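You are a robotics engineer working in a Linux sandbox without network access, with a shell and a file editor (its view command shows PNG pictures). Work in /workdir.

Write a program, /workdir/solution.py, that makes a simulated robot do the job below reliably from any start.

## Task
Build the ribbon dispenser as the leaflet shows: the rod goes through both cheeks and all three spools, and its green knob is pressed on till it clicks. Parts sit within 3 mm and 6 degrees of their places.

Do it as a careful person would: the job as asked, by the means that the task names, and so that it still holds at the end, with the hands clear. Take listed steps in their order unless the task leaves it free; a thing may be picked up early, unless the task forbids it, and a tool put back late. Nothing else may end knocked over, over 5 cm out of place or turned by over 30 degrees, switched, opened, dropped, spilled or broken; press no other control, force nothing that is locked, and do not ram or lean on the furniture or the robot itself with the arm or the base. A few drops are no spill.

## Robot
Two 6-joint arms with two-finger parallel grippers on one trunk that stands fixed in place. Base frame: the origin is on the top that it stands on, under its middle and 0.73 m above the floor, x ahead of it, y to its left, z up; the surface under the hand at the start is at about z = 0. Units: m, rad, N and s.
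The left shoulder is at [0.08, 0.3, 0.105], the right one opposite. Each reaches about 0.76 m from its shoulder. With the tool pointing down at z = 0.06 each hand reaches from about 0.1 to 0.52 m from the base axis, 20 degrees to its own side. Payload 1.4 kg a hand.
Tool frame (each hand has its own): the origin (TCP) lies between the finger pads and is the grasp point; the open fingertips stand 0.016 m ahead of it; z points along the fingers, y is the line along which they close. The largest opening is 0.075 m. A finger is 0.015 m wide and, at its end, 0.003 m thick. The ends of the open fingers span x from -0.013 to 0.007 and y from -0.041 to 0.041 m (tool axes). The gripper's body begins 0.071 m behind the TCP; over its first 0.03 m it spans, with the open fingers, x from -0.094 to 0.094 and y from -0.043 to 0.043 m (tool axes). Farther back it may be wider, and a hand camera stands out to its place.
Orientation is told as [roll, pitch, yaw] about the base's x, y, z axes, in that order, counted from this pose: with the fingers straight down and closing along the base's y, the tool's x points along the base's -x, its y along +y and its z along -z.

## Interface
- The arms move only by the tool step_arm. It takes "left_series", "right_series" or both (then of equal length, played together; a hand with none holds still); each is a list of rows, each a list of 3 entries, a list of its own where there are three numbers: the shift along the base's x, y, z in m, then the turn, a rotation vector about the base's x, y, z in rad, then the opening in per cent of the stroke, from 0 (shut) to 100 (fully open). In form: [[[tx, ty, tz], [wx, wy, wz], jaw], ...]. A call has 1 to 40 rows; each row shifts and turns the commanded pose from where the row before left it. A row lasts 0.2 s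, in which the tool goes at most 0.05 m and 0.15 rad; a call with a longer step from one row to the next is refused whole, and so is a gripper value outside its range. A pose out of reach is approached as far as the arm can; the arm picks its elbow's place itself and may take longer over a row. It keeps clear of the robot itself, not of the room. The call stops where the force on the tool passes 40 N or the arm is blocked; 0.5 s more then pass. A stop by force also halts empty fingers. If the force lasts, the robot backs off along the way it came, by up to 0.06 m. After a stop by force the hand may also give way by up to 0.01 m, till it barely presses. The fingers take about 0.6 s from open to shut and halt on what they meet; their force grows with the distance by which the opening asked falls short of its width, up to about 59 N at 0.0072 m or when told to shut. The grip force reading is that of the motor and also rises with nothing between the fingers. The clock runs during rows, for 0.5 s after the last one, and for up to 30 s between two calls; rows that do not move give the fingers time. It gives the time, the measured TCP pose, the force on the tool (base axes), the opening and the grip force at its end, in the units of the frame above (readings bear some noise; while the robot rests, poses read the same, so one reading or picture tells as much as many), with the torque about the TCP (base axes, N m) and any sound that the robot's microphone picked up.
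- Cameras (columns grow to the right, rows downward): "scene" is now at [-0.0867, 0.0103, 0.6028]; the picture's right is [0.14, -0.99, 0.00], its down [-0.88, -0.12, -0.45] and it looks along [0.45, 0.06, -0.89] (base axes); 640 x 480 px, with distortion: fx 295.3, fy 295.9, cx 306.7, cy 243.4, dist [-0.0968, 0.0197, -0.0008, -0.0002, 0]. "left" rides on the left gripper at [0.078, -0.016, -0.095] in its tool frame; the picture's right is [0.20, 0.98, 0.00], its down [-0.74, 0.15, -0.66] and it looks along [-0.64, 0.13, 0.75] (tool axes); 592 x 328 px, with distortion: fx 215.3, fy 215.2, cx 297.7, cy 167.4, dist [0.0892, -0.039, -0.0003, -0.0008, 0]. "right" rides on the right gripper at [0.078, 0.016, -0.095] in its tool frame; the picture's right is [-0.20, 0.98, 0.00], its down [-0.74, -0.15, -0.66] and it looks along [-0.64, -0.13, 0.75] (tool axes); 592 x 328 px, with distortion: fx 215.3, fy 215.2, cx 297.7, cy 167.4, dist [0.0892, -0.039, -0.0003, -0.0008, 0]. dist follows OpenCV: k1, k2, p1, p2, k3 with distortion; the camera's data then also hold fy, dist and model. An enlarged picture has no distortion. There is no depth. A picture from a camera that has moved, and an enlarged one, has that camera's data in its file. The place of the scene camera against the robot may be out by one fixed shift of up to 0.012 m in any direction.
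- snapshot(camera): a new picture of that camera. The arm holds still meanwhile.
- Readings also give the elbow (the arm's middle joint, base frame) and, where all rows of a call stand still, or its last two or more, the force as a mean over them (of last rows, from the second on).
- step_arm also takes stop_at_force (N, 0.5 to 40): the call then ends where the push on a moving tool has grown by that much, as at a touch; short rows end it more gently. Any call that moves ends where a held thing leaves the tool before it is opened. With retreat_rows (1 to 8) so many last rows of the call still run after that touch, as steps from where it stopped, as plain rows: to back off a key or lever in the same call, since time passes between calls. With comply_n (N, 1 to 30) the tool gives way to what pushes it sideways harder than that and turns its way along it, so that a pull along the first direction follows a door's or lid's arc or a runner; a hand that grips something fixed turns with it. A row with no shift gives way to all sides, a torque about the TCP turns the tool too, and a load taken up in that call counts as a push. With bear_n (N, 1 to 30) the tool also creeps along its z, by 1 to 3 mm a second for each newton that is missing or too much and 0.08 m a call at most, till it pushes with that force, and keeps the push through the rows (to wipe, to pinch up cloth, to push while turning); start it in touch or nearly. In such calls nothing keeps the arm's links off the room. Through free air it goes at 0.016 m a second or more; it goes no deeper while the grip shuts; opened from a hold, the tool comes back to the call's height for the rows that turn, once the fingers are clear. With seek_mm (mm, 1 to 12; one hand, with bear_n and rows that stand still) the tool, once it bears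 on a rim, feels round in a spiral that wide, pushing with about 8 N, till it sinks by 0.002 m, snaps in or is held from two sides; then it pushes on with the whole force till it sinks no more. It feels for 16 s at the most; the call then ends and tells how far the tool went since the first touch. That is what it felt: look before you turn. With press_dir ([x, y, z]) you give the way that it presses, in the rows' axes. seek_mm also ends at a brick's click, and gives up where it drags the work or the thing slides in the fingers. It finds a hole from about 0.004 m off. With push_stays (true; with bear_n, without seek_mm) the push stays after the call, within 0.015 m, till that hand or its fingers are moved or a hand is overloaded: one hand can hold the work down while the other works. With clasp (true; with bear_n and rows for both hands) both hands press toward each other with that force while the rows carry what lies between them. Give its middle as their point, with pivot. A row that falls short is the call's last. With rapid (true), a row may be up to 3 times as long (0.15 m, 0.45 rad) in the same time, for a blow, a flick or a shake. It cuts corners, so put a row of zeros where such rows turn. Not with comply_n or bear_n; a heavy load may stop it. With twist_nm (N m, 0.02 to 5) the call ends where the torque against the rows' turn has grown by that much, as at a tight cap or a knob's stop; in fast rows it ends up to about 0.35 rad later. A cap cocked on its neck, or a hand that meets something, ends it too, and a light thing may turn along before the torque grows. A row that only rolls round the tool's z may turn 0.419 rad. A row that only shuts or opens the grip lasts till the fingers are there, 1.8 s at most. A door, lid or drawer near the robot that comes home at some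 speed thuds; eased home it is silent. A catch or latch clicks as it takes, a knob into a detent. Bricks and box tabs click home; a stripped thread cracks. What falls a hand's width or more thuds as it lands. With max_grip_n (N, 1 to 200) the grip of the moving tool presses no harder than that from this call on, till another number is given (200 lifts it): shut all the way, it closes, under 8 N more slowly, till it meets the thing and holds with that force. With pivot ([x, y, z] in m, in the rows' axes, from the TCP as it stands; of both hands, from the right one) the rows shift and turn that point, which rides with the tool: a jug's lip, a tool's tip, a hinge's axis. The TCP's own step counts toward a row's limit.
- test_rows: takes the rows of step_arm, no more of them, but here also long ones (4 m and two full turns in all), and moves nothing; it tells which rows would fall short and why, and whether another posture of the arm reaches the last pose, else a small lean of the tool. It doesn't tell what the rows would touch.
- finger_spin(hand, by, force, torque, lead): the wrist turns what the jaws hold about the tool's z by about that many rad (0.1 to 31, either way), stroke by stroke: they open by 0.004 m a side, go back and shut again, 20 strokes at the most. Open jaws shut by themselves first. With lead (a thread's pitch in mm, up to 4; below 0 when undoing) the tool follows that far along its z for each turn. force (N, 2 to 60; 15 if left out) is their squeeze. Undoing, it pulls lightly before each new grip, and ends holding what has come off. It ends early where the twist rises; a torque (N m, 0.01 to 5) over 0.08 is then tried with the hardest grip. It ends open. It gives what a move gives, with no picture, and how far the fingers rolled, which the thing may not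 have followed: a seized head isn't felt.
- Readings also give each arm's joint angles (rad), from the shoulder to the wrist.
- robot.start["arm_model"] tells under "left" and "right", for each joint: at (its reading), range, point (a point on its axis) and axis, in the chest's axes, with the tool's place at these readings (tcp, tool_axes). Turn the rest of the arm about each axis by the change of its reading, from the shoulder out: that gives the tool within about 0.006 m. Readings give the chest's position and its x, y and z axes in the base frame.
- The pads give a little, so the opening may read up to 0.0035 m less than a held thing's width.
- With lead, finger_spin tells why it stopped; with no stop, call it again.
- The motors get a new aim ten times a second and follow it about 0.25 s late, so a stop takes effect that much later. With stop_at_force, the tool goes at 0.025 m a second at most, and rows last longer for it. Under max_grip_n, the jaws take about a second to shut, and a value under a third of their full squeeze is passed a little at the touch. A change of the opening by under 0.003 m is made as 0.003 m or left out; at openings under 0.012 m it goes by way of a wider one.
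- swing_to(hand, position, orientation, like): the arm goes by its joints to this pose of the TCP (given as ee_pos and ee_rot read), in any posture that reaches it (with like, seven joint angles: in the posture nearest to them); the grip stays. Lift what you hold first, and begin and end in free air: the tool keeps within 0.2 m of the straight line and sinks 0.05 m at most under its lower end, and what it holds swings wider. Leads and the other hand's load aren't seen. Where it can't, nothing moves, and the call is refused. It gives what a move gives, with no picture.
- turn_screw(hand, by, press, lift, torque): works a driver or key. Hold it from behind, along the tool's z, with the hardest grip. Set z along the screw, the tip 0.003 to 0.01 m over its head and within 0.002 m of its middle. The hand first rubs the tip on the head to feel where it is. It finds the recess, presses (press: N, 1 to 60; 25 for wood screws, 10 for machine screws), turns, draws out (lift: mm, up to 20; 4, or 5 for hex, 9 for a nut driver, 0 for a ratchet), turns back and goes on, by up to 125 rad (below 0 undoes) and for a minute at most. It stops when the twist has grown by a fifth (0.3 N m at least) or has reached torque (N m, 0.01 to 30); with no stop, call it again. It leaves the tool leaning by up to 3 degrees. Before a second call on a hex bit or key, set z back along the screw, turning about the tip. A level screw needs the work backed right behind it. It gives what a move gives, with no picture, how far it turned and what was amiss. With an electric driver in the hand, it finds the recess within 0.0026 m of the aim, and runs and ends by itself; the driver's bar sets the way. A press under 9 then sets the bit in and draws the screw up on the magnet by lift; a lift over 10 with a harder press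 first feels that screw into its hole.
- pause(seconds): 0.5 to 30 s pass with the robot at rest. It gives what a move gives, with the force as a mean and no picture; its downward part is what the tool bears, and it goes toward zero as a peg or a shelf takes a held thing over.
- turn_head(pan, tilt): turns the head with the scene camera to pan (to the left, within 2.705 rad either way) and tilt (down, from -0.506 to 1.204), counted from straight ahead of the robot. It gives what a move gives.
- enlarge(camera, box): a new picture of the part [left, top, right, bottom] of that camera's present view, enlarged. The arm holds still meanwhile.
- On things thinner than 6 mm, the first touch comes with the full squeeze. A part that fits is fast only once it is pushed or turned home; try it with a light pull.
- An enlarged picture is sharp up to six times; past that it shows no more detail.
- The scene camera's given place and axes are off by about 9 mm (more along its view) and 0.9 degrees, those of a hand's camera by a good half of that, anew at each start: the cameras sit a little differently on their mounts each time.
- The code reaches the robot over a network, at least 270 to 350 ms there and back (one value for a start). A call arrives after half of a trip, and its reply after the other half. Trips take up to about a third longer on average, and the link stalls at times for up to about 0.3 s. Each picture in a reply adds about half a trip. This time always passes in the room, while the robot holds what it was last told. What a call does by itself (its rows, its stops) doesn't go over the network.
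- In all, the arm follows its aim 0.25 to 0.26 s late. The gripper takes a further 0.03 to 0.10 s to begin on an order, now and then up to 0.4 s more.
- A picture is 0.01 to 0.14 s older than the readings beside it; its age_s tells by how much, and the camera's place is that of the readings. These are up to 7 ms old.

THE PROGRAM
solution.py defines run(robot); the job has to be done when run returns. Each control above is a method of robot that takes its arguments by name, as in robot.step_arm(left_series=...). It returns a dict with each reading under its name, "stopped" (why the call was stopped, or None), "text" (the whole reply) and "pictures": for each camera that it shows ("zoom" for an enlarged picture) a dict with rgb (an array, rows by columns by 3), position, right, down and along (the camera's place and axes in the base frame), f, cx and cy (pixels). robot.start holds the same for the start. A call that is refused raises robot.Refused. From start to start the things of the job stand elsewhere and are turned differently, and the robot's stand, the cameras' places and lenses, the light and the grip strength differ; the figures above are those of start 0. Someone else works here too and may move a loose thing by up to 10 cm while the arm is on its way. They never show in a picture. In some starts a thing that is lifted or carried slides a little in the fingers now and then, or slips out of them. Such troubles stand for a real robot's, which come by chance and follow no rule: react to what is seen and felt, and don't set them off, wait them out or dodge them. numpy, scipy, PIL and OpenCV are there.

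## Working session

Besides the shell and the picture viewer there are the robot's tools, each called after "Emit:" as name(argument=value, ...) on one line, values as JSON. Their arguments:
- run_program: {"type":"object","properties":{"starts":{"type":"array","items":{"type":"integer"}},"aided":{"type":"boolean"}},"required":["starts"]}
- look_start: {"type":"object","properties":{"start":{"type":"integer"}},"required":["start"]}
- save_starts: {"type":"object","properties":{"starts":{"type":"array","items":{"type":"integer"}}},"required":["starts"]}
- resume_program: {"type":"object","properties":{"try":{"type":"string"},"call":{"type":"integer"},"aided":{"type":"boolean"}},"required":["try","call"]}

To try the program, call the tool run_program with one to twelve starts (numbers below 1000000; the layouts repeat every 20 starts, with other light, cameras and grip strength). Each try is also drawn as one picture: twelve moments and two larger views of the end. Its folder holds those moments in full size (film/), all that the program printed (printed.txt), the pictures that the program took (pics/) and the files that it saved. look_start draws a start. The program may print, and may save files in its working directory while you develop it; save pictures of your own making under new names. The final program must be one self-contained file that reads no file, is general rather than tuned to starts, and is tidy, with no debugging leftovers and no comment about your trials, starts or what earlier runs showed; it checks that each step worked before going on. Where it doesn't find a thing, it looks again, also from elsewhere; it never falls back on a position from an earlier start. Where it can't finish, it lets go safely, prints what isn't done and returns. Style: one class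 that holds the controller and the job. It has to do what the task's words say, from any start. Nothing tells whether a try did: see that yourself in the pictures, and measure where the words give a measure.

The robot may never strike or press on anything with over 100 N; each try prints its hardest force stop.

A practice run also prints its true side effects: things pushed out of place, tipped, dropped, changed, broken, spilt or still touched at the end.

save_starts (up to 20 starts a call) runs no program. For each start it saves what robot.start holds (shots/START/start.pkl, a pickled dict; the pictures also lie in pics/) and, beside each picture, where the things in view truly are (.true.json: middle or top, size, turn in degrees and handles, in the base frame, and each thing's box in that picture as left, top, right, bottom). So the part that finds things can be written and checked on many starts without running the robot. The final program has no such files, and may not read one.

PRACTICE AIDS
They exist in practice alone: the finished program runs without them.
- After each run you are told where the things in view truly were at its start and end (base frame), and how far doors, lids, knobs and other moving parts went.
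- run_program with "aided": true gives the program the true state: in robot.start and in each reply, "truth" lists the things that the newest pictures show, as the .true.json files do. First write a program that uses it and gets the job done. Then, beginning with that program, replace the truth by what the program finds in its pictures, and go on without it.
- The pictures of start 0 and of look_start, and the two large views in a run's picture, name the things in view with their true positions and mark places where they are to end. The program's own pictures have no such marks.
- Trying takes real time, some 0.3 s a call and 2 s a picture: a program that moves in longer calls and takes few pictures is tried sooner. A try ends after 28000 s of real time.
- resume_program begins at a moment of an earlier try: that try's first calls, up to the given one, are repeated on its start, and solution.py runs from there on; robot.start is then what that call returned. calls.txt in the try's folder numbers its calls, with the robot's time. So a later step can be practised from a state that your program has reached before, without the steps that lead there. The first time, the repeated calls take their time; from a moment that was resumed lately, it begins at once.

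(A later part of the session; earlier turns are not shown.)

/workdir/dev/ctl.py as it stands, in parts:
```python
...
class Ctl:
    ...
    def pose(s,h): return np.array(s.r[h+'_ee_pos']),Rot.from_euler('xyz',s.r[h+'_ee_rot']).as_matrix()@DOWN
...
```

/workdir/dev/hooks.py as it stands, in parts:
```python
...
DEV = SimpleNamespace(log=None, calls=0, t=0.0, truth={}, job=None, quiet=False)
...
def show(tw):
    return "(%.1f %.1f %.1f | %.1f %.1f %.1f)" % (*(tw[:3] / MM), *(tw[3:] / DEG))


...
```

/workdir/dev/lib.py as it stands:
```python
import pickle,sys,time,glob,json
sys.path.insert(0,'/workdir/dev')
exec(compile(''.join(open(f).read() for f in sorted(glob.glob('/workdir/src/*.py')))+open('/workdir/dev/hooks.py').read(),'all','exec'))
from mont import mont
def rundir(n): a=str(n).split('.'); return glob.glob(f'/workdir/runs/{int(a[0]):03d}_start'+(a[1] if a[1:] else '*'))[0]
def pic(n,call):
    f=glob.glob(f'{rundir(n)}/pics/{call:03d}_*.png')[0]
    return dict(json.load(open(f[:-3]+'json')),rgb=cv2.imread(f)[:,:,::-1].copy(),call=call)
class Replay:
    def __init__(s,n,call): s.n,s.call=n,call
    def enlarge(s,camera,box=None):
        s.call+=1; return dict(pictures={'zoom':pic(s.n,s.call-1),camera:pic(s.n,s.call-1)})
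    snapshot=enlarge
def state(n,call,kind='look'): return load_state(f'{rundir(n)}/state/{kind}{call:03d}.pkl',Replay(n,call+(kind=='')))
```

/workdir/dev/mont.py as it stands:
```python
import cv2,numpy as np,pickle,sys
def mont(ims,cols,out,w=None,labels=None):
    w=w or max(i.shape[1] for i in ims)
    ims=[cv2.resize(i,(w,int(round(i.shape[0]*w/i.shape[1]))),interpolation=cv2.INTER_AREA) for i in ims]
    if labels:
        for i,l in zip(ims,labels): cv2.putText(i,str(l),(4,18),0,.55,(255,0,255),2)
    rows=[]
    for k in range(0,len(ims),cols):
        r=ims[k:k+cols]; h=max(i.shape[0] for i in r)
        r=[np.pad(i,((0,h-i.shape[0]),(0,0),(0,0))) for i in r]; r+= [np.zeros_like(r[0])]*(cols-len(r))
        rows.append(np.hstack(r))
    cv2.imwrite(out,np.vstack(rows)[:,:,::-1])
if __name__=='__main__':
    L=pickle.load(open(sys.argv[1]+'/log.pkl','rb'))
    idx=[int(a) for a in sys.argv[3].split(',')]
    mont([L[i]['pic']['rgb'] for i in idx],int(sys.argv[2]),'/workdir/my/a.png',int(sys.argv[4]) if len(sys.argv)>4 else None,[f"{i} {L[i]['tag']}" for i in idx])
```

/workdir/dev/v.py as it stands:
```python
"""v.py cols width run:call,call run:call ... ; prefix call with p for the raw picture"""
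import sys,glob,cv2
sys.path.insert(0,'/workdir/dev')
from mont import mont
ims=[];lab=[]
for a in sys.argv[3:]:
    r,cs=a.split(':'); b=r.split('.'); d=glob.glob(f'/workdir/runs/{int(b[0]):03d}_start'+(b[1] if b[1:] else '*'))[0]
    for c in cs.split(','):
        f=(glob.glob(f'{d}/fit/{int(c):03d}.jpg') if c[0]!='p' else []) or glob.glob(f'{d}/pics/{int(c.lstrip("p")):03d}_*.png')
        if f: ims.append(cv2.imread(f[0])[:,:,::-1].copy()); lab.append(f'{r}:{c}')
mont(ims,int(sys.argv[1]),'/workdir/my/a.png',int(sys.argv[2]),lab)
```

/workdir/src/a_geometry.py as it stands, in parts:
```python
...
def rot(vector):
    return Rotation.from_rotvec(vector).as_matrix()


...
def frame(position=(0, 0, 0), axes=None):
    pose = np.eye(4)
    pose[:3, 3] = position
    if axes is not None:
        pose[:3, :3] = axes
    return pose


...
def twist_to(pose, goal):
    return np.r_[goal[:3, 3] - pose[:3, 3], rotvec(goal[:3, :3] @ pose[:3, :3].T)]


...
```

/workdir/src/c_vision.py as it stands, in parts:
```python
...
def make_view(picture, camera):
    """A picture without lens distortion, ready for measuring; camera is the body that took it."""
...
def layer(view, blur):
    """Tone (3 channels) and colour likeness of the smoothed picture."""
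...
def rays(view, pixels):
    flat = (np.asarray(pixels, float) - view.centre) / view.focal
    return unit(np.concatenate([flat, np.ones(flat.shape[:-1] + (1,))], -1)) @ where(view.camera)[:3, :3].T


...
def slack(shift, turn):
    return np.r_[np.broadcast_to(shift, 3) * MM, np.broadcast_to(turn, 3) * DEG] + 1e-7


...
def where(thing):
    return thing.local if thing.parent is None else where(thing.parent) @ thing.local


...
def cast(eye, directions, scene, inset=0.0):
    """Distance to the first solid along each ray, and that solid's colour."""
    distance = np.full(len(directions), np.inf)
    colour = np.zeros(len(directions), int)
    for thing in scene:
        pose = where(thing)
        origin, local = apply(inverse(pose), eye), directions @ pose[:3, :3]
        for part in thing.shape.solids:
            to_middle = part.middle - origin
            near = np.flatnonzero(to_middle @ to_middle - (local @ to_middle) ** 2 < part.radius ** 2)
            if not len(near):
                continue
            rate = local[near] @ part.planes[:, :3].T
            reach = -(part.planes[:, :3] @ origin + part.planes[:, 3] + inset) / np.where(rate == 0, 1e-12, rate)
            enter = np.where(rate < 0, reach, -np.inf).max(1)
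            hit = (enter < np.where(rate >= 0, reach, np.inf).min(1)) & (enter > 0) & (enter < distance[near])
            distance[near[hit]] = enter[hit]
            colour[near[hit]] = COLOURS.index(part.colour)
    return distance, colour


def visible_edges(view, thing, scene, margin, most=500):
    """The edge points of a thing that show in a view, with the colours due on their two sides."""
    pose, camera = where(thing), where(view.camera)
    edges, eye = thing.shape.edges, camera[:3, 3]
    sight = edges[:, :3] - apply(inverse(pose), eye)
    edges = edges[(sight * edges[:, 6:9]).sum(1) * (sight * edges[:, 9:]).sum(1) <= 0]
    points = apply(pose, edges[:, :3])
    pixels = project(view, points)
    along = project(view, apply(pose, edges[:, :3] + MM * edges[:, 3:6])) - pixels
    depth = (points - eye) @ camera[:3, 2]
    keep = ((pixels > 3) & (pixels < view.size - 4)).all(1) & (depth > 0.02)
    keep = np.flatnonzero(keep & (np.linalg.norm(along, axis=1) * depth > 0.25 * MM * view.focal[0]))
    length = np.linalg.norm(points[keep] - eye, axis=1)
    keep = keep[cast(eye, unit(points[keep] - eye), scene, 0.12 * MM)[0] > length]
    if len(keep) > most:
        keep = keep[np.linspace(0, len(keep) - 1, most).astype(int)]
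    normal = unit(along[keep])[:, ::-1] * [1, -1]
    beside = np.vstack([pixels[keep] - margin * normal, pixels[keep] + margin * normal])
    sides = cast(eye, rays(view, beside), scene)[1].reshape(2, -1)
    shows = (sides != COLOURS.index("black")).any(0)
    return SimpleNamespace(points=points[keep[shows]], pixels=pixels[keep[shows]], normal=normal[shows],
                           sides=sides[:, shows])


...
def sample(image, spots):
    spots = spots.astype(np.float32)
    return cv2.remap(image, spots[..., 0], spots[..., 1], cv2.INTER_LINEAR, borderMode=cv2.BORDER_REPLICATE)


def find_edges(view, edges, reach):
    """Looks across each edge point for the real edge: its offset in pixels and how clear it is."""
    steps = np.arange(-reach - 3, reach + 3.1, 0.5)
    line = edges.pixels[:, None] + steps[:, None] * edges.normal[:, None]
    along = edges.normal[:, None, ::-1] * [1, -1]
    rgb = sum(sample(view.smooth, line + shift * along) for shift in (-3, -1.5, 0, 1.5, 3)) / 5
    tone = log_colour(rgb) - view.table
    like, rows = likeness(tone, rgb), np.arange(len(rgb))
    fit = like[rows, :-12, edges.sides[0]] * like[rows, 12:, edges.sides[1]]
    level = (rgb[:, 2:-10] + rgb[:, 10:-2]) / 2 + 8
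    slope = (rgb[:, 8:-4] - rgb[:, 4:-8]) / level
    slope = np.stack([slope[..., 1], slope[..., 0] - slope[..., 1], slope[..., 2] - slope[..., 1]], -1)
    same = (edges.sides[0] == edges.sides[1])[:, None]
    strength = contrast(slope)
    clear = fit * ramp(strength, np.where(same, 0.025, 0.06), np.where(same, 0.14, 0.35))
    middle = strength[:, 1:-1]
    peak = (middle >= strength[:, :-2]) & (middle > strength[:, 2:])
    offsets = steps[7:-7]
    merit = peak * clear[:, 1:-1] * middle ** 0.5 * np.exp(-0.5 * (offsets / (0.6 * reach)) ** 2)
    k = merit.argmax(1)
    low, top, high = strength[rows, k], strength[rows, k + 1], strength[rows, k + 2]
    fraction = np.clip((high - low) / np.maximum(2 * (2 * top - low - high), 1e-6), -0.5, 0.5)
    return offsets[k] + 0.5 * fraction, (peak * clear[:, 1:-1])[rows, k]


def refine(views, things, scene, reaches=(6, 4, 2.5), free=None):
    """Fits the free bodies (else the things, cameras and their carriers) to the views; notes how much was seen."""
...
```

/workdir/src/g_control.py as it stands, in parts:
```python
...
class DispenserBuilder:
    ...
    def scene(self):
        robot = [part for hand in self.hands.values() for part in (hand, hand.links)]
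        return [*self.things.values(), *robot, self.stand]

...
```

```bash
cd /workdir && for r in runs/010*; do echo $r; grep -v -e step -e miss $r/log.txt | awk '!/fit/ || s {print} /surveyed/{s=1}' | cut -c1-170; done
```

```text
runs/010_start13
[7 4] CHECKPOINT calibrated
[9 4] try base [0.97 0.59]
[10 4] try rod rest [0.18 0.63]
[11 4] try rack [0.81 0.3 ]
[12 4] try spool rest [0.32 0.68]
[12 4] CHECKPOINT surveyed
[12 4] base [0.16 0.05 2.37] [ 0.2   0.02 -1.57] right 1.3665024932596395 [0.2  0.02 0.03]
[15 20]    lock base [474, 475]
[15 20]    lock right hand [238, 489, 487]
[15 20]   fit ['scene14', 'right15'] base:0.95,0.98/964 err(-1.1 -0.8 -0.4 y0.0)
[15 20]    hand right (0.4 -2.1 -2.8 | -1.4 -2.5 2.6) error (0.4 -2.1 -2.8 | -1.4 -2.5 2.6) [1.185, 0.271, 1.653, 1.21, 1.576, 1.951]
[18 26]    lock right hand [465, 463, 463]
[18 26]   fit ['right18'] base:0.93/463 err(-1.1 -0.8 -0.5 y-0.0)
[18 26]    hand right (-0.3 -0.2 0.1 | -0.2 -0.1 0.1) error (-0.2 -2.5 -3.1 | -1.6 -2.6 2.8) [1.166, 0.316, 1.812, 1.007, 1.525, 1.983]
runs/010_start32
[7 4] CHECKPOINT calibrated
[9 4] try base [0.74 0.7 ]
[10 4] try rod rest [0.3 0.8]
[11 4] try rack [0.77 0.32]
[12 4] try spool rest [0.41 0.7 ]
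[12 4] CHECKPOINT surveyed
[12 4] base [0.25 0.05 1.12] [ 0.22  0.02 -1.57] left 1.3992087710134995 [0.22 0.02 0.03]
[15 18]    lock base [356, 355]
[15 18]    lock left hand [88, 124, 203]
[15 18]   fit ['scene14', 'left15'] base:0.70,0.41/553 err(-0.3 -0.7 -0.4 y0.0)
[15 18]    hand left (0.5 10.3 0.2 | 0.4 2.6 -2.5) error (0.5 10.3 0.2 | 0.4 2.6 -2.5) [0.763, 0.096, 1.864, 1.176, 1.578, 1.876]
[18 24]    lock left hand [223, 282, 285]
[18 24]   fit ['left18'] base:0.55/273 err(-0.5 -1.1 -0.5 y0.3)
[18 24]    hand left (1.5 2.9 -5.4 | 4.1 -0.1 -0.6) error (2.1 13.5 -5.9 | 4.8 2.5 -3.1) [0.805, 0.129, 2.018, 0.956, 1.599, 1.965]
[29 46]    lock base [246, 391]
[29 46]   fit ['scene29'] base:0.78/391 err(-0.3 -0.1 -0.4 y-0.4)
[29 46] CHECKPOINT base
[29 46] carry 0.100949620388923 left
[32 51]    lock rack [248, 133]
[32 51]    lock left hand [263, 435, 426]
[32 51]   fit ['scene31', 'left32'] rack:0.55,0.78/327 err(0.1 1.5 -0.4 y89.9) cheek 1:0.25,0.87/115 err(0.8 2.2 0.1 y0.1) cheek 2:0.75,0.86/243 err(1.2 1.0 0.2 y0.1)
[32 51]    hand left (0.2 -2.6 -5.6 | -0.5 0.0 0.1) error (2.4 8.1 -6.5 | 3.4 2.9 -2.3) [0.344, -0.421, 2.218, 0.984, 1.321, -0.668]
[35 57]    lock left hand [488, 485, 484]
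[35 57]   fit ['left35'] rack:0.90/238 err(-0.1 1.6 -0.5 y90.0) cheek 1:0.90/111 err(0.5 2.2 -0.0 y0.3) cheek 2:0.84/138 err(1.0 1.4 0.1 y0.2)
[35 57]    hand left (1.8 -0.6 -1.3 | -0.5 0.0 -0.3) error (2.7 8.0 -7.7 | 2.9 2.9 -2.6) [0.351, -0.41, 2.391, 0.801, 1.321, -0.691]
[47 74]    lock base [380, 378]
[47 74]    lock cheek 2 [90, 90]
[47 74]    lock left hand [306, 307, 307]
[47 74]   fit ['scene46', 'left47'] cheek 2:0.55,0.65/149 err(-0.4 -5.9 1.3 y0.2) base:0.75,0.63/692 err(-0.3 -0.3 -0.4 y-0.4)
[47 74]    hand left (0.3 1.7 3.0 | 0.4 0.9 -0.5) error (7.0 12.7 -7.3 | 6.0 2.8 -3.2) [0.997, -0.206, 2.086, 0.983, 1.85, 1.018]
[47 74] off (1.4 2.2 0.2 | 0.8 -0.3 -0.4) held (-1.2 0.0 0.4 | -0.2 -1.0 0.1)
[53 80]    lock base [374, 374]
[53 80]    lock cheek 2 [87, 87]
[53 80]    lock left hand [252, 268, 266]
[53 80]   fit ['scene52', 'left53'] cheek 2:0.65,0.82/142 err(-0.9 -5.2 1.4 y0.3) base:0.75,0.53/637 err(-0.2 -0.0 -0.5 y-0.3)
[53 80]    hand left (0.4 0.9 0.6 | 0.2 -0.2 0.4) error (7.1 14.3 -7.0 | 6.3 2.7 -2.8) [1.005, -0.19, 2.155, 0.895, 1.854, 1.033]
[53 80] off (1.9 -0.2 -0.7 | 0.7 -0.1 0.6) held (-1.2 0.1 0.5 | -0.2 -0.4 -0.1)
[59 86]    lock base [400, 399]
[59 86]    lock cheek 2 [87, 87]
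[59 86]    lock left hand [246, 243, 236]
[59 86]   fit ['scene58', 'left59'] cheek 2:0.85,0.73/136 err(-0.9 -5.4 1.6 y0.6) base:0.80,0.49/646 err(-0.1 0.1 -0.5 y-0.4)
[59 86]    hand left (-0.3 -0.5 -0.4 | -0.1 0.3 -0.2) error (6.8 13.8 -7.5 | 6.3 2.8 -3.0) [1.011, -0.201, 2.171, 0.88, 1.857, 1.028]
[59 86] off (0.5 -0.6 -2.5 | 0.4 -1.5 0.0) held (-1.0 0.1 0.2 | -0.3 -1.6 -0.2)
[59 86] CHECKPOINT hover
runs/010_start8
[7 4] CHECKPOINT calibrated
[9 4] try base [0.81 0.56]
[10 4] try rod rest [0.33 0.68]
[11 4] try rack [0.91 0.28]
[12 4] try spool rest [0.33 0.7 ]
[12 4] CHECKPOINT surveyed
[12 4] base [ 0.19 -0.12  2.61] [ 0.25  0.02 -1.57] right 0.8419653654659852 [0.25 0.02 0.03]
[15 19]    lock base [424, 290]
[15 19]    lock right hand [130, 137, 217]
[15 19]   fit ['scene14', 'right15'] base:0.84,0.48/660 err(-1.3 0.2 -0.4 y179.7)
[15 19]    hand right (-3.6 -4.0 -1.5 | -4.2 -2.2 0.5) error (-3.6 -4.0 -1.5 | -4.2 -2.2 0.5) [0.948, -0.216, 2.138, 1.185, 1.834, 1.47]
[18 24]    lock right hand [277, 315, 230]
[18 24]   fit ['right18'] base:0.63/314 err(-1.1 0.0 -0.5 y179.9)
[18 24]    hand right (-1.7 1.3 -0.2 | 1.3 2.7 -0.5) error (-6.8 -3.4 -2.9 | -3.1 1.0 -0.1) [0.878, -0.178, 2.313, 0.934, 1.756, 1.415]
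[29 48]    lock base [130, 434]
[29 48]   fit ['scene29'] base:0.87/434 err(-0.4 -0.1 -0.4 y179.7)
[29 48] base [ 0.26  0.   -1.56] [ 0.25  0.02 -1.57] right 0.21613508773597578 [0.25 0.02 0.03]
[32 55]    lock base [448, 448]
[32 55]    lock right hand [107, 197, 177]
[32 55]   fit ['scene31', 'right32'] base:0.88,0.42/651 err(-0.3 -0.1 -0.4 y179.7)
[32 55]    hand right (6.4 -5.1 1.5 | 0.1 -1.5 0.1) error (-2.6 -6.9 -5.6 | -3.2 -0.3 -0.3) [0.956, 0.262, 1.635, 0.965, 1.408, -0.593]
[35 60]    lock right hand [139, 225, 408]
[35 60]   fit ['right35'] base:0.82/408 err(-1.2 0.2 -0.5 y179.7)
[35 60]    hand right (6.3 -1.9 0.1 | 0.5 1.0 -0.0) error (3.3 -9.5 -5.6 | -2.7 0.6 -0.2) [0.97, 0.325, 1.763, 0.798, 1.382, -0.593]
[45 83]    lock base [438, 437]
[45 83]   fit ['scene45'] base:0.87/437 err(-0.8 0.0 -0.4 y179.8)
[45 83] CHECKPOINT base
[45 83] carry 0.020919528365780444 left
[48 88]    lock rack [11, 7]
[48 88]    lock left hand [127, 224, 409]
[48 88]   fit ['scene47', 'left48'] rack:0.00,0.80/194 err(-0.6 0.6 -0.5 y-89.9) cheek 1:0.00,0.83/114 err(-0.4 1.0 0.1 y0.2) cheek 2:0.00,0.89/103 err(-0.3 0.6 -0.0 y0.1
[48 88]    hand left (-5.6 -5.4 1.0 | -0.2 -1.3 -0.7) error (-5.6 -5.4 1.0 | -0.2 -1.3 -0.7) [1.325, -0.325, 2.152, 0.963, 1.616, 0.145]
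[51 94]    lock left hand [386, 386, 379]
[51 94]   fit ['left51'] rack:0.85/179 err(-0.6 0.6 -0.5 y-89.8) cheek 1:0.86/126 err(-0.4 1.0 0.0 y0.4) cheek 2:0.84/140 err(-0.1 0.4 0.1 y0.1)
[51 94]    hand left (-0.0 -0.0 0.8 | -0.3 -0.1 -0.2) error (-5.3 -5.5 1.6 | -0.4 -1.3 -0.9) [1.276, -0.3, 2.34, 0.766, 1.6, 0.115]
[63 111]    lock base [425, 425]
[63 111]    lock cheek 2 [80, 80]
[63 111]    lock left hand [281, 276, 271]
[63 111]   fit ['scene62', 'left63'] cheek 2:0.66,0.55/142 err(-0.1 -0.9 -0.9 y0.4) base:0.85,0.60/722 err(-0.8 0.1 -0.5 y179.8)
[63 111]    hand left (-0.1 2.3 -0.5 | -0.3 0.9 -0.0) error (-4.3 -5.2 1.1 | -0.1 -0.7 -1.1) [0.85, -0.044, 1.972, 0.998, 1.813, 0.841]
[63 111] off (0.4 2.2 -1.0 | -0.9 0.2 -0.5) held (-0.7 -0.0 -0.4 | 0.8 -0.7 0.3)
[69 118]    lock base [400, 403]
[69 118]    lock cheek 2 [76, 81]
[69 118]    lock left hand [317, 229, 357]
[69 118]   fit ['scene68', 'left69'] cheek 2:0.70,0.59/116 err(-3.7 -0.8 0.1 y0.0) base:0.82,0.71/761 err(-0.7 12.2 -0.5 y179.8)
[69 118]    hand left (0.4 1.8 0.9 | -0.1 0.4 0.3) error (-3.9 -3.5 2.0 | -0.2 -0.3 -0.9) [0.866, -0.014, 2.018, 0.942, 1.829, 0.862]
[69 118] off (-2.8 -10.9 -0.1 | -0.7 2.6 0.2) held (2.1 -0.5 -1.2 | 1.6 1.4 0.1)
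[73 122]    lock base [418, 416]
[73 122]    lock cheek 2 [69, 65]
[73 122]    lock left hand [350, 342, 229]
[73 122]   fit ['scene72', 'left73'] cheek 2:0.77,0.48/118 err(-1.3 -0.7 -2.9 y1.2) base:0.82,0.70/762 err(-0.6 12.0 -0.5 y179.9)
[73 122]    hand left (-0.9 -1.0 -0.3 | -0.1 -0.1 -0.1) error (-4.7 -4.5 1.7 | -0.2 -0.4 -1.0) [0.862, -0.056, 2.061, 0.92, 1.871, 0.845]
[73 122] off (1.3 -0.9 -3.0 | 1.1 0.8 0.4) held (1.0 -0.6 2.2 | 0.5 2.1 -0.1)
[73 122] CHECKPOINT hover
```

```bash
cd /workdir && tail -4 runs/010_start13/log.txt | cut -c1-300; python3 dev/v.py 3 600 10.32:9,15,53 10.8:9,15,68
```

```text
[20 30]   step 1  r [159.   50.7  39.2] F[-0.7  0.2  0.4] g75.0/0 
[20 30]    miss (0.3 0.0 1.0 | 0.2 -0.2 0.2)
[21 31]   step 1 {'max_grip_n': 45} r [159.7  51.7  39.4] F[-0.8  1.1 -1.5] g54.0/45 
[22 34]   step 32  r [177.4 -12.   67.5] F[-1.1 -1.5 -0.7] g0.0/3 STOP stopped in row 8 (right hand): the held thing left the tool; the commanded pose is now the measured one
```

View /workdir/my/a.png

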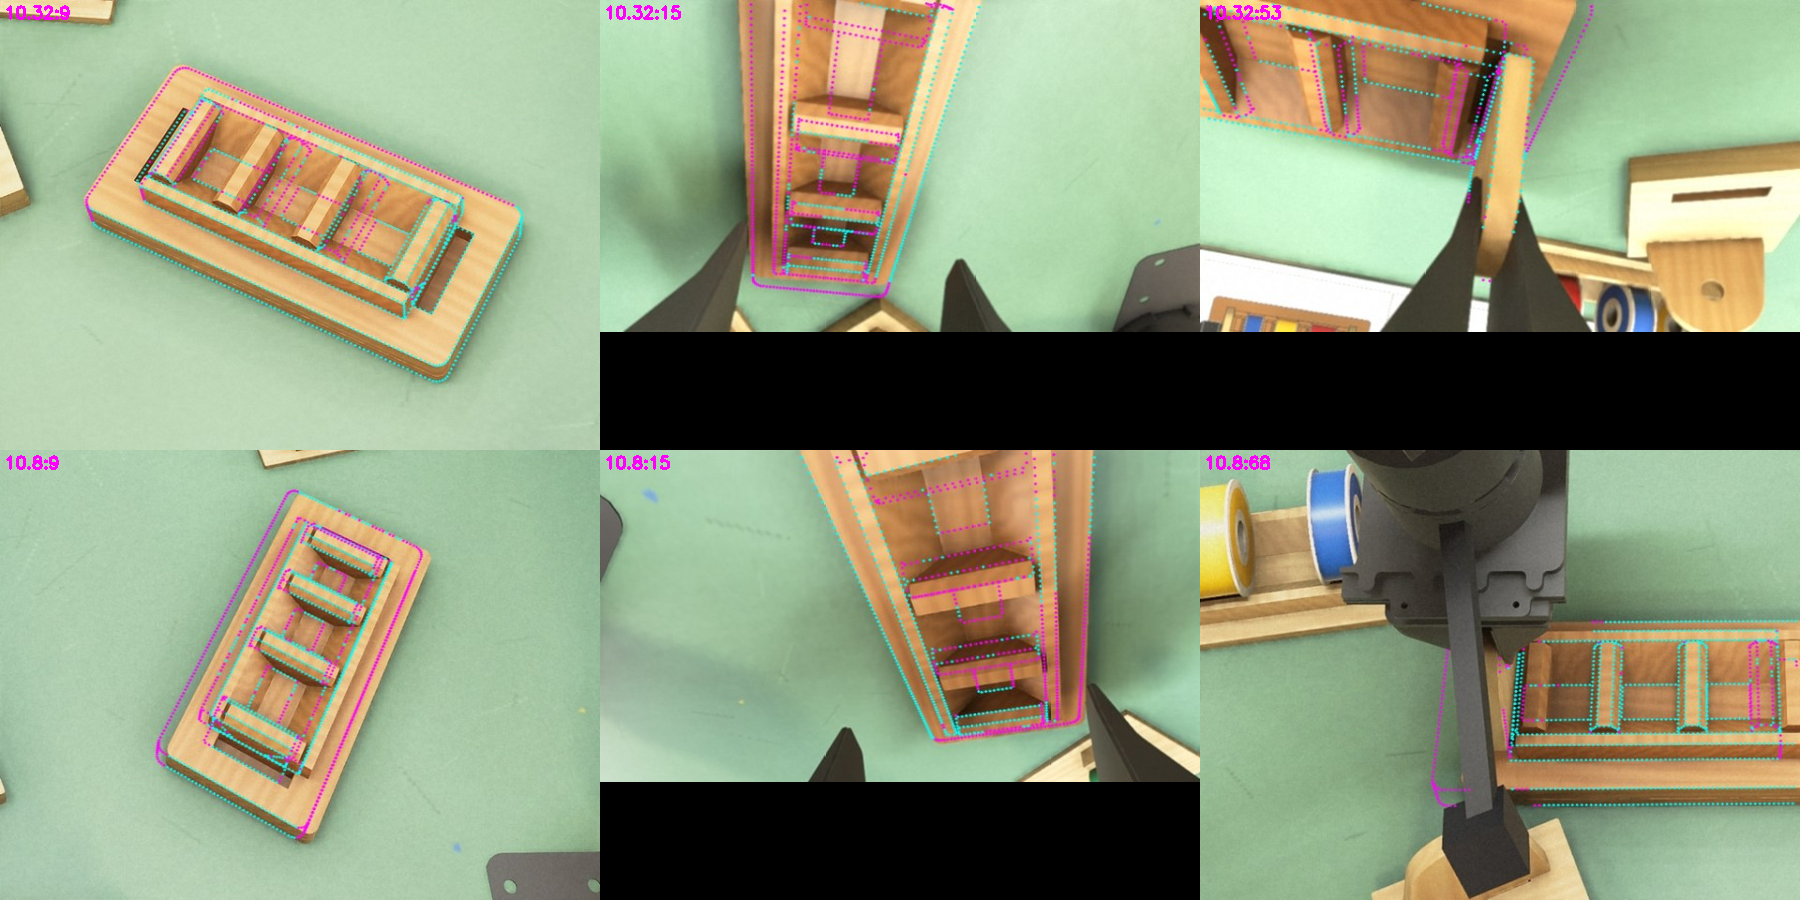

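```bash
cd /workdir && python3 - <<'E'
s=open('/workdir/src/c_vision.py').read()
s=s.replace('''    """Distance to the first solid along each ray, and that solid's colour."""
    distance = np.full(len(directions), np.inf)
    colour = np.zeros(len(directions), int)
''','''    """Distance to the first solid along each ray, that solid's colour, and how far its face there looks up."""
    distance, upward = np.full(len(directions), np.inf), np.ones(len(directions))
    colour = np.zeros(len(directions), int)
''').replace('''            enter = np.where(rate < 0, reach, -np.inf).max(1)
''','''            face = np.where(rate < 0, reach, -np.inf).argmax(1)
            enter = reach[np.arange(len(near)), face]
''').replace('''    return distance, colour
''','''            upward[near[hit]] = part.planes[face[hit], :3] @ pose[2, :3]
    return distance, colour, upward
''')
s=s.replace('''    sides = cast(eye, rays(view, beside), scene)[1].reshape(2, -1)
''','''    _, sides, upward = (values.reshape(2, -1) for values in cast(eye, rays(view, beside), scene))
''').replace('''sides=sides[:, shows])''','''sides=sides.T[shows], shading=(upward[1] - upward[0])[shows])''')
s=s.replace('edges.sides[0]','edges.sides[:, 0]').replace('edges.sides[1]','edges.sides[:, 1]')
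open('/workdir/src/c_vision.py','w').write(s)
E
cat > dev/t10.py <<'E'
from lib import *
DEV.quiet=True
R=[]
for run,look,cam,call,nxt in [('10.13',14,'scene',14,0),('10.13',18,'right',18,0),('10.32',14,'scene',14,0),('10.32',35,'left',35,0),('10.32',46,'scene',46,0),('10.8',51,'left',51,0),('10.8',14,'scene',14,0)]:
    j=state(run,look); names=j.extra[0][1]; T=[j.things[n] for n in names]; v=make_view(pic(run,call),j.cameras[cam])
    if run=='10.8' and look==14: T[0].local=T[0].expected=T[0].local@frame(axes=rot(Z*np.pi))
    T[0].slack=slack(5,1)
    refine([v],T,j.scene(),(8,6,4,2.5)); out=[]
    for t in T:
        e=visible_edges(v,t,j.scene(),3,2000); tone=layer(v,1.5)[0]
        d=sample(tone,(e.pixels+3*e.normal)[None])[0]-sample(tone,(e.pixels-3*e.normal)[None])[0]
        k=(e.sides==1).all(1); out.append(np.c_[np.abs(e.shading),d[:,0]*np.where(e.shading<0,-1,1)][k])
    o=np.vstack(out)
    print(run,call,['%.2f'%t.seen for t in T],show(twist_to(T[0].expected,T[0].local)))
    for a,b in((0,.1),(.1,.4),(.4,.8),(.8,2.1)):
        k=(o[:,0]>=a)&(o[:,0]<b)
        if k.sum(): print('    ',a,k.sum(),np.percentile(o[k,1],[5,25,50,75,95]),end='')
    print()
E
cd dev; python3 t10.py
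```

```text
Traceback (most recent call last):
  File "/workdir/dev/t10.py", line 5, in <module>
    j=state(run,look); names=j.extra[0][1]; T=[j.things[n] for n in names]; v=make_view(pic(run,call),j.cameras[cam])
                                                                                        ~~~^^^^^^^^^^
  File "/workdir/dev/lib.py", line 7, in pic
    f=glob.glob(f'{rundir(n)}/pics/{call:03d}_*.png')[0]
      ~~~~~~~~~~~~~~~~~~~~~~~~~~~~~~~~~~~~~~~~~~~~~~~^^^
IndexError: list index out of range
```

```bash
cd /workdir && ls -la . src dev runs 2>/dev/null | head -120 && wc -l src/* dev/*.py
```

```text
.:
total 104
drwxr-xr-x 10 agent agent  4096 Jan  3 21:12 .
drwxr-xr-x 22 root  root   4096 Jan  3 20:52 ..
drwxr-xr-x  3 agent agent  4096 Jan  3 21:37 dev
drwxr-xr-x  2 agent agent  4096 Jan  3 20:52 my
drwxr-xr-x  3 agent agent  4096 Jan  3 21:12 old
drwxr-xr-x  2 agent agent  4096 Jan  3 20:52 pics
drwxr-xr-x 14 agent agent  4096 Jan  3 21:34 runs
drwxr-xr-x 22 agent agent  4096 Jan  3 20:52 shots
-rw-r--r--  1 agent agent 63477 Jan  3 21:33 solution.py
drwxr-xr-x  2 agent agent  4096 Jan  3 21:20 src
drwxr-xr-x  3 agent agent  4096 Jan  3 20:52 start0

dev:
total 104
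drwxr-xr-x  3 agent agent 4096 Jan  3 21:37 .
drwxr-xr-x 10 agent agent 4096 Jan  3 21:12 ..
drwxr-xr-x  2 agent agent 4096 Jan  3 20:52 __pycache__
-rw-r--r--  1 agent agent  455 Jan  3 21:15 build.py
-rw-r--r--  1 agent agent 2672 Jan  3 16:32 ctl.py
-rw-r--r--  1 agent agent 5333 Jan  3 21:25 hooks.py
-rw-r--r--  1 agent agent 2180 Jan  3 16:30 kin.py
-rw-r--r--  1 agent agent  842 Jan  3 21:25 lib.py
-rw-r--r--  1 agent agent  902 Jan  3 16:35 mont.py
-rw-r--r--  1 agent agent 3896 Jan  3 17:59 pfit.py
-rw-r--r--  1 agent agent 2928 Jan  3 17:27 pmodels.py
-rw-r--r--  1 agent agent 1144 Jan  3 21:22 r_a.py
-rw-r--r--  1 agent agent  979 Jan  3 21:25 r_b.py
-rw-r--r--  1 agent agent  217 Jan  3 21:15 r_survey.py
-rw-r--r--  1 agent agent  610 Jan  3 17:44 t1.py
-rw-r--r--  1 agent agent 1113 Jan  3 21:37 t10.py
-rw-r--r--  1 agent agent  964 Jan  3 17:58 t2.py
-rw-r--r--  1 agent agent 1552 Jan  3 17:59 t3.py
-rw-r--r--  1 agent agent 1681 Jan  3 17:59 t4.py
-rw-r--r--  1 agent agent 1994 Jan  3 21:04 t5.py
-rw-r--r--  1 agent agent 1318 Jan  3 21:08 t6.py
-rw-r--r--  1 agent agent  902 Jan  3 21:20 t7.py
-rw-r--r--  1 agent agent  663 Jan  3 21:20 t8.py
-rw-r--r--  1 agent agent 1309 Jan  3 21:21 t9.py
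-rw-r--r--  1 agent agent  631 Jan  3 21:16 v.py

runs:
total 56
drwxr-xr-x 14 agent agent 4096 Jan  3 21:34 .
drwxr-xr-x 10 agent agent 4096 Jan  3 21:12 ..
drwxr-xr-x  2 agent agent 4096 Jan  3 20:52 002_start2
drwxr-xr-x  2 agent agent 4096 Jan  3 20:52 003_start2
drwxr-xr-x  2 agent agent 4096 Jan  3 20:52 004_start3
drwxr-xr-x  2 agent agent 4096 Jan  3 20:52 005_start4
drwxr-xr-x  4 agent agent 4096 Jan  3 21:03 006_start14
drwxr-xr-x  6 agent agent 4096 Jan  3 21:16 007_start12
drwxr-xr-x  6 agent agent 4096 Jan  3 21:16 007_start13
drwxr-xr-x  6 agent agent 4096 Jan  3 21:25 008_start12
drwxr-xr-x  6 agent agent 4096 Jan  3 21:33 009_start12
drwxr-xr-x  6 agent agent 4096 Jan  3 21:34 010_start13
drwxr-xr-x  6 agent agent 4096 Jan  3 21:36 010_start32
drwxr-xr-x  6 agent agent 4096 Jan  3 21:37 010_start8

src:
total 80
drwxr-xr-x  2 agent agent  4096 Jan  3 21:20 .
drwxr-xr-x 10 agent agent  4096 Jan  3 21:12 ..
-rw-r--r--  1 agent agent  4208 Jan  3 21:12 a_geometry.py
-rw-r--r--  1 agent agent  5414 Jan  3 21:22 b_shapes.py
-rw-r--r--  1 agent agent 16765 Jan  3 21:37 c_vision.py
-rw-r--r--  1 agent agent  2597 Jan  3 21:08 d_find.py
-rw-r--r--  1 agent agent  3803 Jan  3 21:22 e_arms.py
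-rw-r--r--  1 agent agent  5247 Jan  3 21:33 f_plan.py
-rw-r--r--  1 agent agent 19250 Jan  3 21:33 g_control.py
  125 src/a_geometry.py
  105 src/b_shapes.py
  320 src/c_vision.py
   50 src/d_find.py
   75 src/e_arms.py
   97 src/f_plan.py
  355 src/g_control.py
    8 dev/build.py
   48 dev/ctl.py
  140 dev/hooks.py
   47 dev/kin.py
   14 dev/lib.py
   16 dev/mont.py
   68 dev/pfit.py
   47 dev/pmodels.py
   25 dev/r_a.py
   18 dev/r_b.py
    7 dev/r_survey.py
   15 dev/t1.py
   18 dev/t10.py
   12 dev/t2.py
   24 dev/t3.py
   25 dev/t4.py
   39 dev/t5.py
   16 dev/t6.py
   15 dev/t7.py
   11 dev/t8.py
   16 dev/t9.py
   11 dev/v.py
 1767 total
```

```bash
cd /workdir && cat src/a_geometry.py src/b_shapes.py
```

```text
from types import SimpleNamespace

import cv2
import numpy as np
from scipy.spatial import ConvexHull
from scipy.spatial.transform import Rotation

MM = 1e-3
DEG = np.pi / 180
X, Y, Z = np.eye(3)
DOWN = np.diag([-1.0, 1.0, -1.0])


# ---------------------------------------------------------------- poses

def rot(vector):
    return Rotation.from_rotvec(vector).as_matrix()


def rotvec(matrix):
    return Rotation.from_matrix(matrix).as_rotvec()


def frame(position=(0, 0, 0), axes=None):
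    pose = np.eye(4)
    pose[:3, 3] = position
    if axes is not None:
        pose[:3, :3] = axes
    return pose


def inverse(pose):
    return frame(-pose[:3, :3].T @ pose[:3, 3], pose[:3, :3].T)


def apply(pose, points):
    return np.asarray(points, float) @ pose[:3, :3].T + pose[:3, 3]


def nudge(pose, twist):
    """Shifts a pose and turns it about its own origin, both in the world's axes."""
    return frame(pose[:3, 3] + twist[:3], rot(twist[3:]) @ pose[:3, :3])


def twist_to(pose, goal):
    return np.r_[goal[:3, 3] - pose[:3, 3], rotvec(goal[:3, :3] @ pose[:3, :3].T)]


def unit(vector):
    return vector / np.maximum(np.linalg.norm(vector, axis=-1, keepdims=True), 1e-12)


def wrap(angle, period=2 * np.pi):
    return (angle + period / 2) % period - period / 2


def heading(vector):
    return np.arctan2(vector[1], vector[0])


def turn_between(a, b):
    """The smallest turn that takes direction a to direction b."""
    axis = np.cross(a, b)
    return rot(unit(axis) * np.arctan2(np.linalg.norm(axis), a @ b))


# ---------------------------------------------------------------- shapes
# A shape is a few convex solids and points along the edges that a camera may see. Sizes are in mm.

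def edge_points(a, b, spacing=2.0):
    count = max(1, int(round(np.linalg.norm(b - a) / spacing)))
    share = (np.arange(count) + 0.5) / count
    return np.c_[(a + share[:, None] * (b - a)) * MM, np.tile(unit(b - a), (count, 1))]


def solid(corners, colour, outlined=True):
    """A convex solid. Its gentle edges keep both face normals, since they show only in outline."""
    hull = ConvexHull(np.array(corners, float))
    edges = [np.zeros((0, 12))]
    for face, others in enumerate(hull.neighbors if outlined else []):
        for k, other in enumerate(others):
            near, far = hull.equations[[face, other], :3]
            if other < face or near @ far > 0.99999:
                continue
            points = edge_points(*hull.points[np.delete(hull.simplices[face], k)])
            normals = np.r_[near, far] if near @ far > np.cos(20 * DEG) else np.zeros(6)
            edges.append(np.c_[points, np.tile(normals, (len(points), 1))])
    planes = np.unique(np.round(hull.equations, 4), axis=0) * [1, 1, 1, MM]
    corners = hull.points[hull.vertices] * MM
    middle = (corners.min(0) + corners.max(0)) / 2
    body = SimpleNamespace(planes=planes, colour=colour, corners=corners, middle=middle,
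                           radius=np.linalg.norm(corners - middle, axis=1).max())
    return SimpleNamespace(solids=[body], edges=np.vstack(edges))


def drawn(points):
    """A closed line on a surface, such as the rim of a hole."""
    points = np.array(points, float)
    edges = np.vstack([edge_points(a, b) for a, b in zip(points, np.roll(points, -1, 0))])
    return SimpleNamespace(solids=[], edges=np.c_[edges, np.zeros((len(edges), 6))])


def union(*shapes):
    return SimpleNamespace(solids=[s for shape in shapes for s in shape.solids],
                           edges=np.vstack([shape.edges for shape in shapes]))


def prism(outline, axis, low, high, colour, outlined=True):
    return solid([np.insert(np.array(p, float), axis, w) for p in outline for w in (low, high)], colour, outlined)


def rectangle(half_x, half_y, x=0.0, y=0.0):
    return [(x + a * half_x, y + b * half_y) for a, b in ((1, 1), (-1, 1), (-1, -1), (1, -1))]


def ring(x, radius, sides=40):
    return [(x, radius * np.cos(a), radius * np.sin(a)) for a in np.arange(sides) * 2 * np.pi / sides]


def lathe(profile, colour):
    return solid([p for x, radius in profile for p in ring(x, radius)], colour)


def mirrored(outline):
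    return list(outline) + [(-a, b) for a, b in outline]


# Every part has its x axis along the rod, pointing from the knob's end to the black head's end.

PLATE = 18.0
HOLE = 30.6
TAB = 10.0
AXIS = (PLATE + HOLE) * MM
SLOT = 66.0 * MM
SPOOLS = {"red": (30, -34), "yellow": (24, 6), "blue": (18, 40)}     # width and middle of the bay
CHEEKS = ("cheek 1", "cheek 2")
BOARDS = {"base": (85, 40), "rod rest": (100, 45), "rack": (42, 40), "spool rest": (85, 35)}


def trough(half_length, floor, bottom, outside):
    outline = [(floor, bottom), (outside, bottom), (outside, bottom + 14), (floor + 13.8, bottom + 14)]
    return [prism([(side * y, z) for y, z in outline], 0, -half_length, half_length, "wood") for side in (1, -1)]


def slots(x, z):
    return [drawn([(*p, z) for p in rectangle(4.25, 20.3, side * x)]) for side in (1, -1)]


def base_shape():
    outline = [(a * (80 + 5 * np.cos(t)), b * (35 + 5 * np.sin(t)))
               for a in (1, -1) for b in (1, -1) for t in np.linspace(0, np.pi / 2, 7)]
    section = mirrored([(6.05, PLATE), (6.05, PLATE + 12.8), (3.05, PLATE + 16.85)])
    dividers = [prism([(x + dx, z) for dx, z in section], 1, -20, 20, "wood") for x in (-55.5, -12.5, 24.5, 55.5)]
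    return union(prism(outline, 2, PLATE - 15.7, PLATE, "wood"), *trough(61.5, 8.35, PLATE, 27.05), *dividers,
                 *slots(66.05, PLATE))


def cheek_shape():
    arc = [(23.6 * np.cos(t), 23.6 * np.sin(t)) for t in np.linspace(11.8, 168.2, 25) * DEG]
    tab = mirrored([(20, -HOLE), (20, -HOLE - TAB)])
    return union(prism(arc + mirrored([(30.5, -HOLE)]), 0, -4, 4, "wood"), prism(tab, 0, -4, 4, "wood"),
                 drawn(ring(4, 5.8, 24)), drawn(ring(-4, 5.8, 24)))


def spool_shape(colour):
    half = SPOOLS[colour][0] / 2
    parts = [lathe([(1.3 - half, 25), (half - 1.3, 25)], colour)]
    for side in (1, -1):
        for radius, proud, paint in ((27, 0, "white"), (22.8, 0.02, colour), (13, 0.04, "white")):
            parts.append(lathe([(side * (half - 1.3), radius), (side * (half + proud), radius)], paint))
        parts.append(drawn(ring(side * half, 8, 24)))
    return union(*parts)


def rod_shape():
    return union(lathe([(-163, 3.5), (-161.5, 5), (-11, 5)], "wood"),
                 lathe([(-11, 10), (-9, 12), (7, 12), (11, 8)], "black"))


def knob_shape():
    return union(lathe([(11, 10), (9, 12), (-7, 12), (-11, 8)], "green"), drawn(ring(11, 6.1, 24)))


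def rod_rest_shape():
    blocks = [prism([(y + side * a, z) for a, z in section], 0, x - half, x + half, "wood", False)
              for x, y, half, section in ((-62, 26, 5, ((0, 4.5), (0, 16), (8, 24), (13, 24), (13, 4.5))),
                                          (34, 26, 5, ((0, 4.5), (0, 16), (8, 24), (13, 24), (13, 4.5))),
                                          (-70, -24, 9, ((0, 4.5), (10, 15), (15, 15), (15, 4.5))))
              for side in (1, -1)]
    return union(prism(rectangle(100, 45), 2, 0, 4.5, "wood"), *blocks)


def hand_shape(gap, camera):
    """Fingers, palm, wrist and camera in the tool's frame; only the fingertips' outline is for fitting."""
    sections = ((16, -2.9, 7.7, 2.0), (10, -8.8, 8.7, 2.9), (-5, -20.8, 8.4, 5.2), (-28, -36.2, 9.5, 12.3),
                (-58, -60, 10, 24.4))
    cube = apply(camera, [(x * MM, y * MM, z * MM) for x, y in rectangle(13, 13) for z in (-26, -1)]) / MM
    stalk = [end + [0, y, z] for y, z in rectangle(6, 6) for end in (cube.mean(0), np.array([-44, 0, -120]))]
    parts = [prism(rectangle(47, max(gap / 2 / MM + 25, 43), -37), 2, -85, -58, "black", False),
             prism(rectangle(30, 30, -44), 2, -200, -85, "black", False),
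             solid(cube, "black", False), solid(stalk, "black", False)]
    for side in (1, -1):
        for pair in zip(sections, sections[1:]):
            piece = solid([(x, side * (gap / 2 / MM + y), z)
                           for z, low, high, thick in pair for x in (low, high) for y in (0, thick)], "black")
            lengthwise = (np.abs(piece.edges[:, 5]) > 0.1) | (piece.edges[:, 2] > 15.9 * MM)
            piece.edges = piece.edges[lengthwise & (piece.edges[:, 2] > -28 * MM)]
            parts.append(piece)
    return union(*parts)


def stand_shape(shoulders):
    """The plates under the two arms, of which only the inner ends are for fitting, and the pole of the head."""
    outline = mirrored([(36, 94), (30, 100), (36, -94), (30, -100)])
    plates = union(*[prism(point[:2] / MM + outline, 2, 0, 2, "grey") for point in shoulders])
    plates.edges = plates.edges[np.abs(plates.edges[:, 1]) < abs(shoulders[0][1]) - 0.07]
    foot = [(y, z) for _, y, z in ring(0, 53, 16)]
    pole = [(x, y, z) for back, z in ((0, 45), (-80, 450)) for x, y in rectangle(20, 20, back)]
    return union(plates, prism(foot, 2, 0, 12, "other", False), prism(rectangle(36, 36), 2, 0, 45, "other", False),
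                 solid(pole, "other", False),
                 *[prism(rectangle(40, 40, *point[:2] / MM), 2, 2, 150, "other", False) for point in shoulders])


def all_shapes():
    shapes = {"base": base_shape(), "rod": rod_shape(), "knob": knob_shape(), "rod rest": rod_rest_shape(),
              "rack": union(prism(rectangle(42, 40), 2, 0, 15, "wood"), *slots(26, 15)),
              "spool rest": union(prism(rectangle(85, 35), 2, 0, 4, "wood"), *trough(85, 6.4, 4, 25))}
    shapes.update({name: cheek_shape() for name in CHEEKS})
    shapes.update({name: spool_shape(name) for name in SPOOLS})
    return shapes
```

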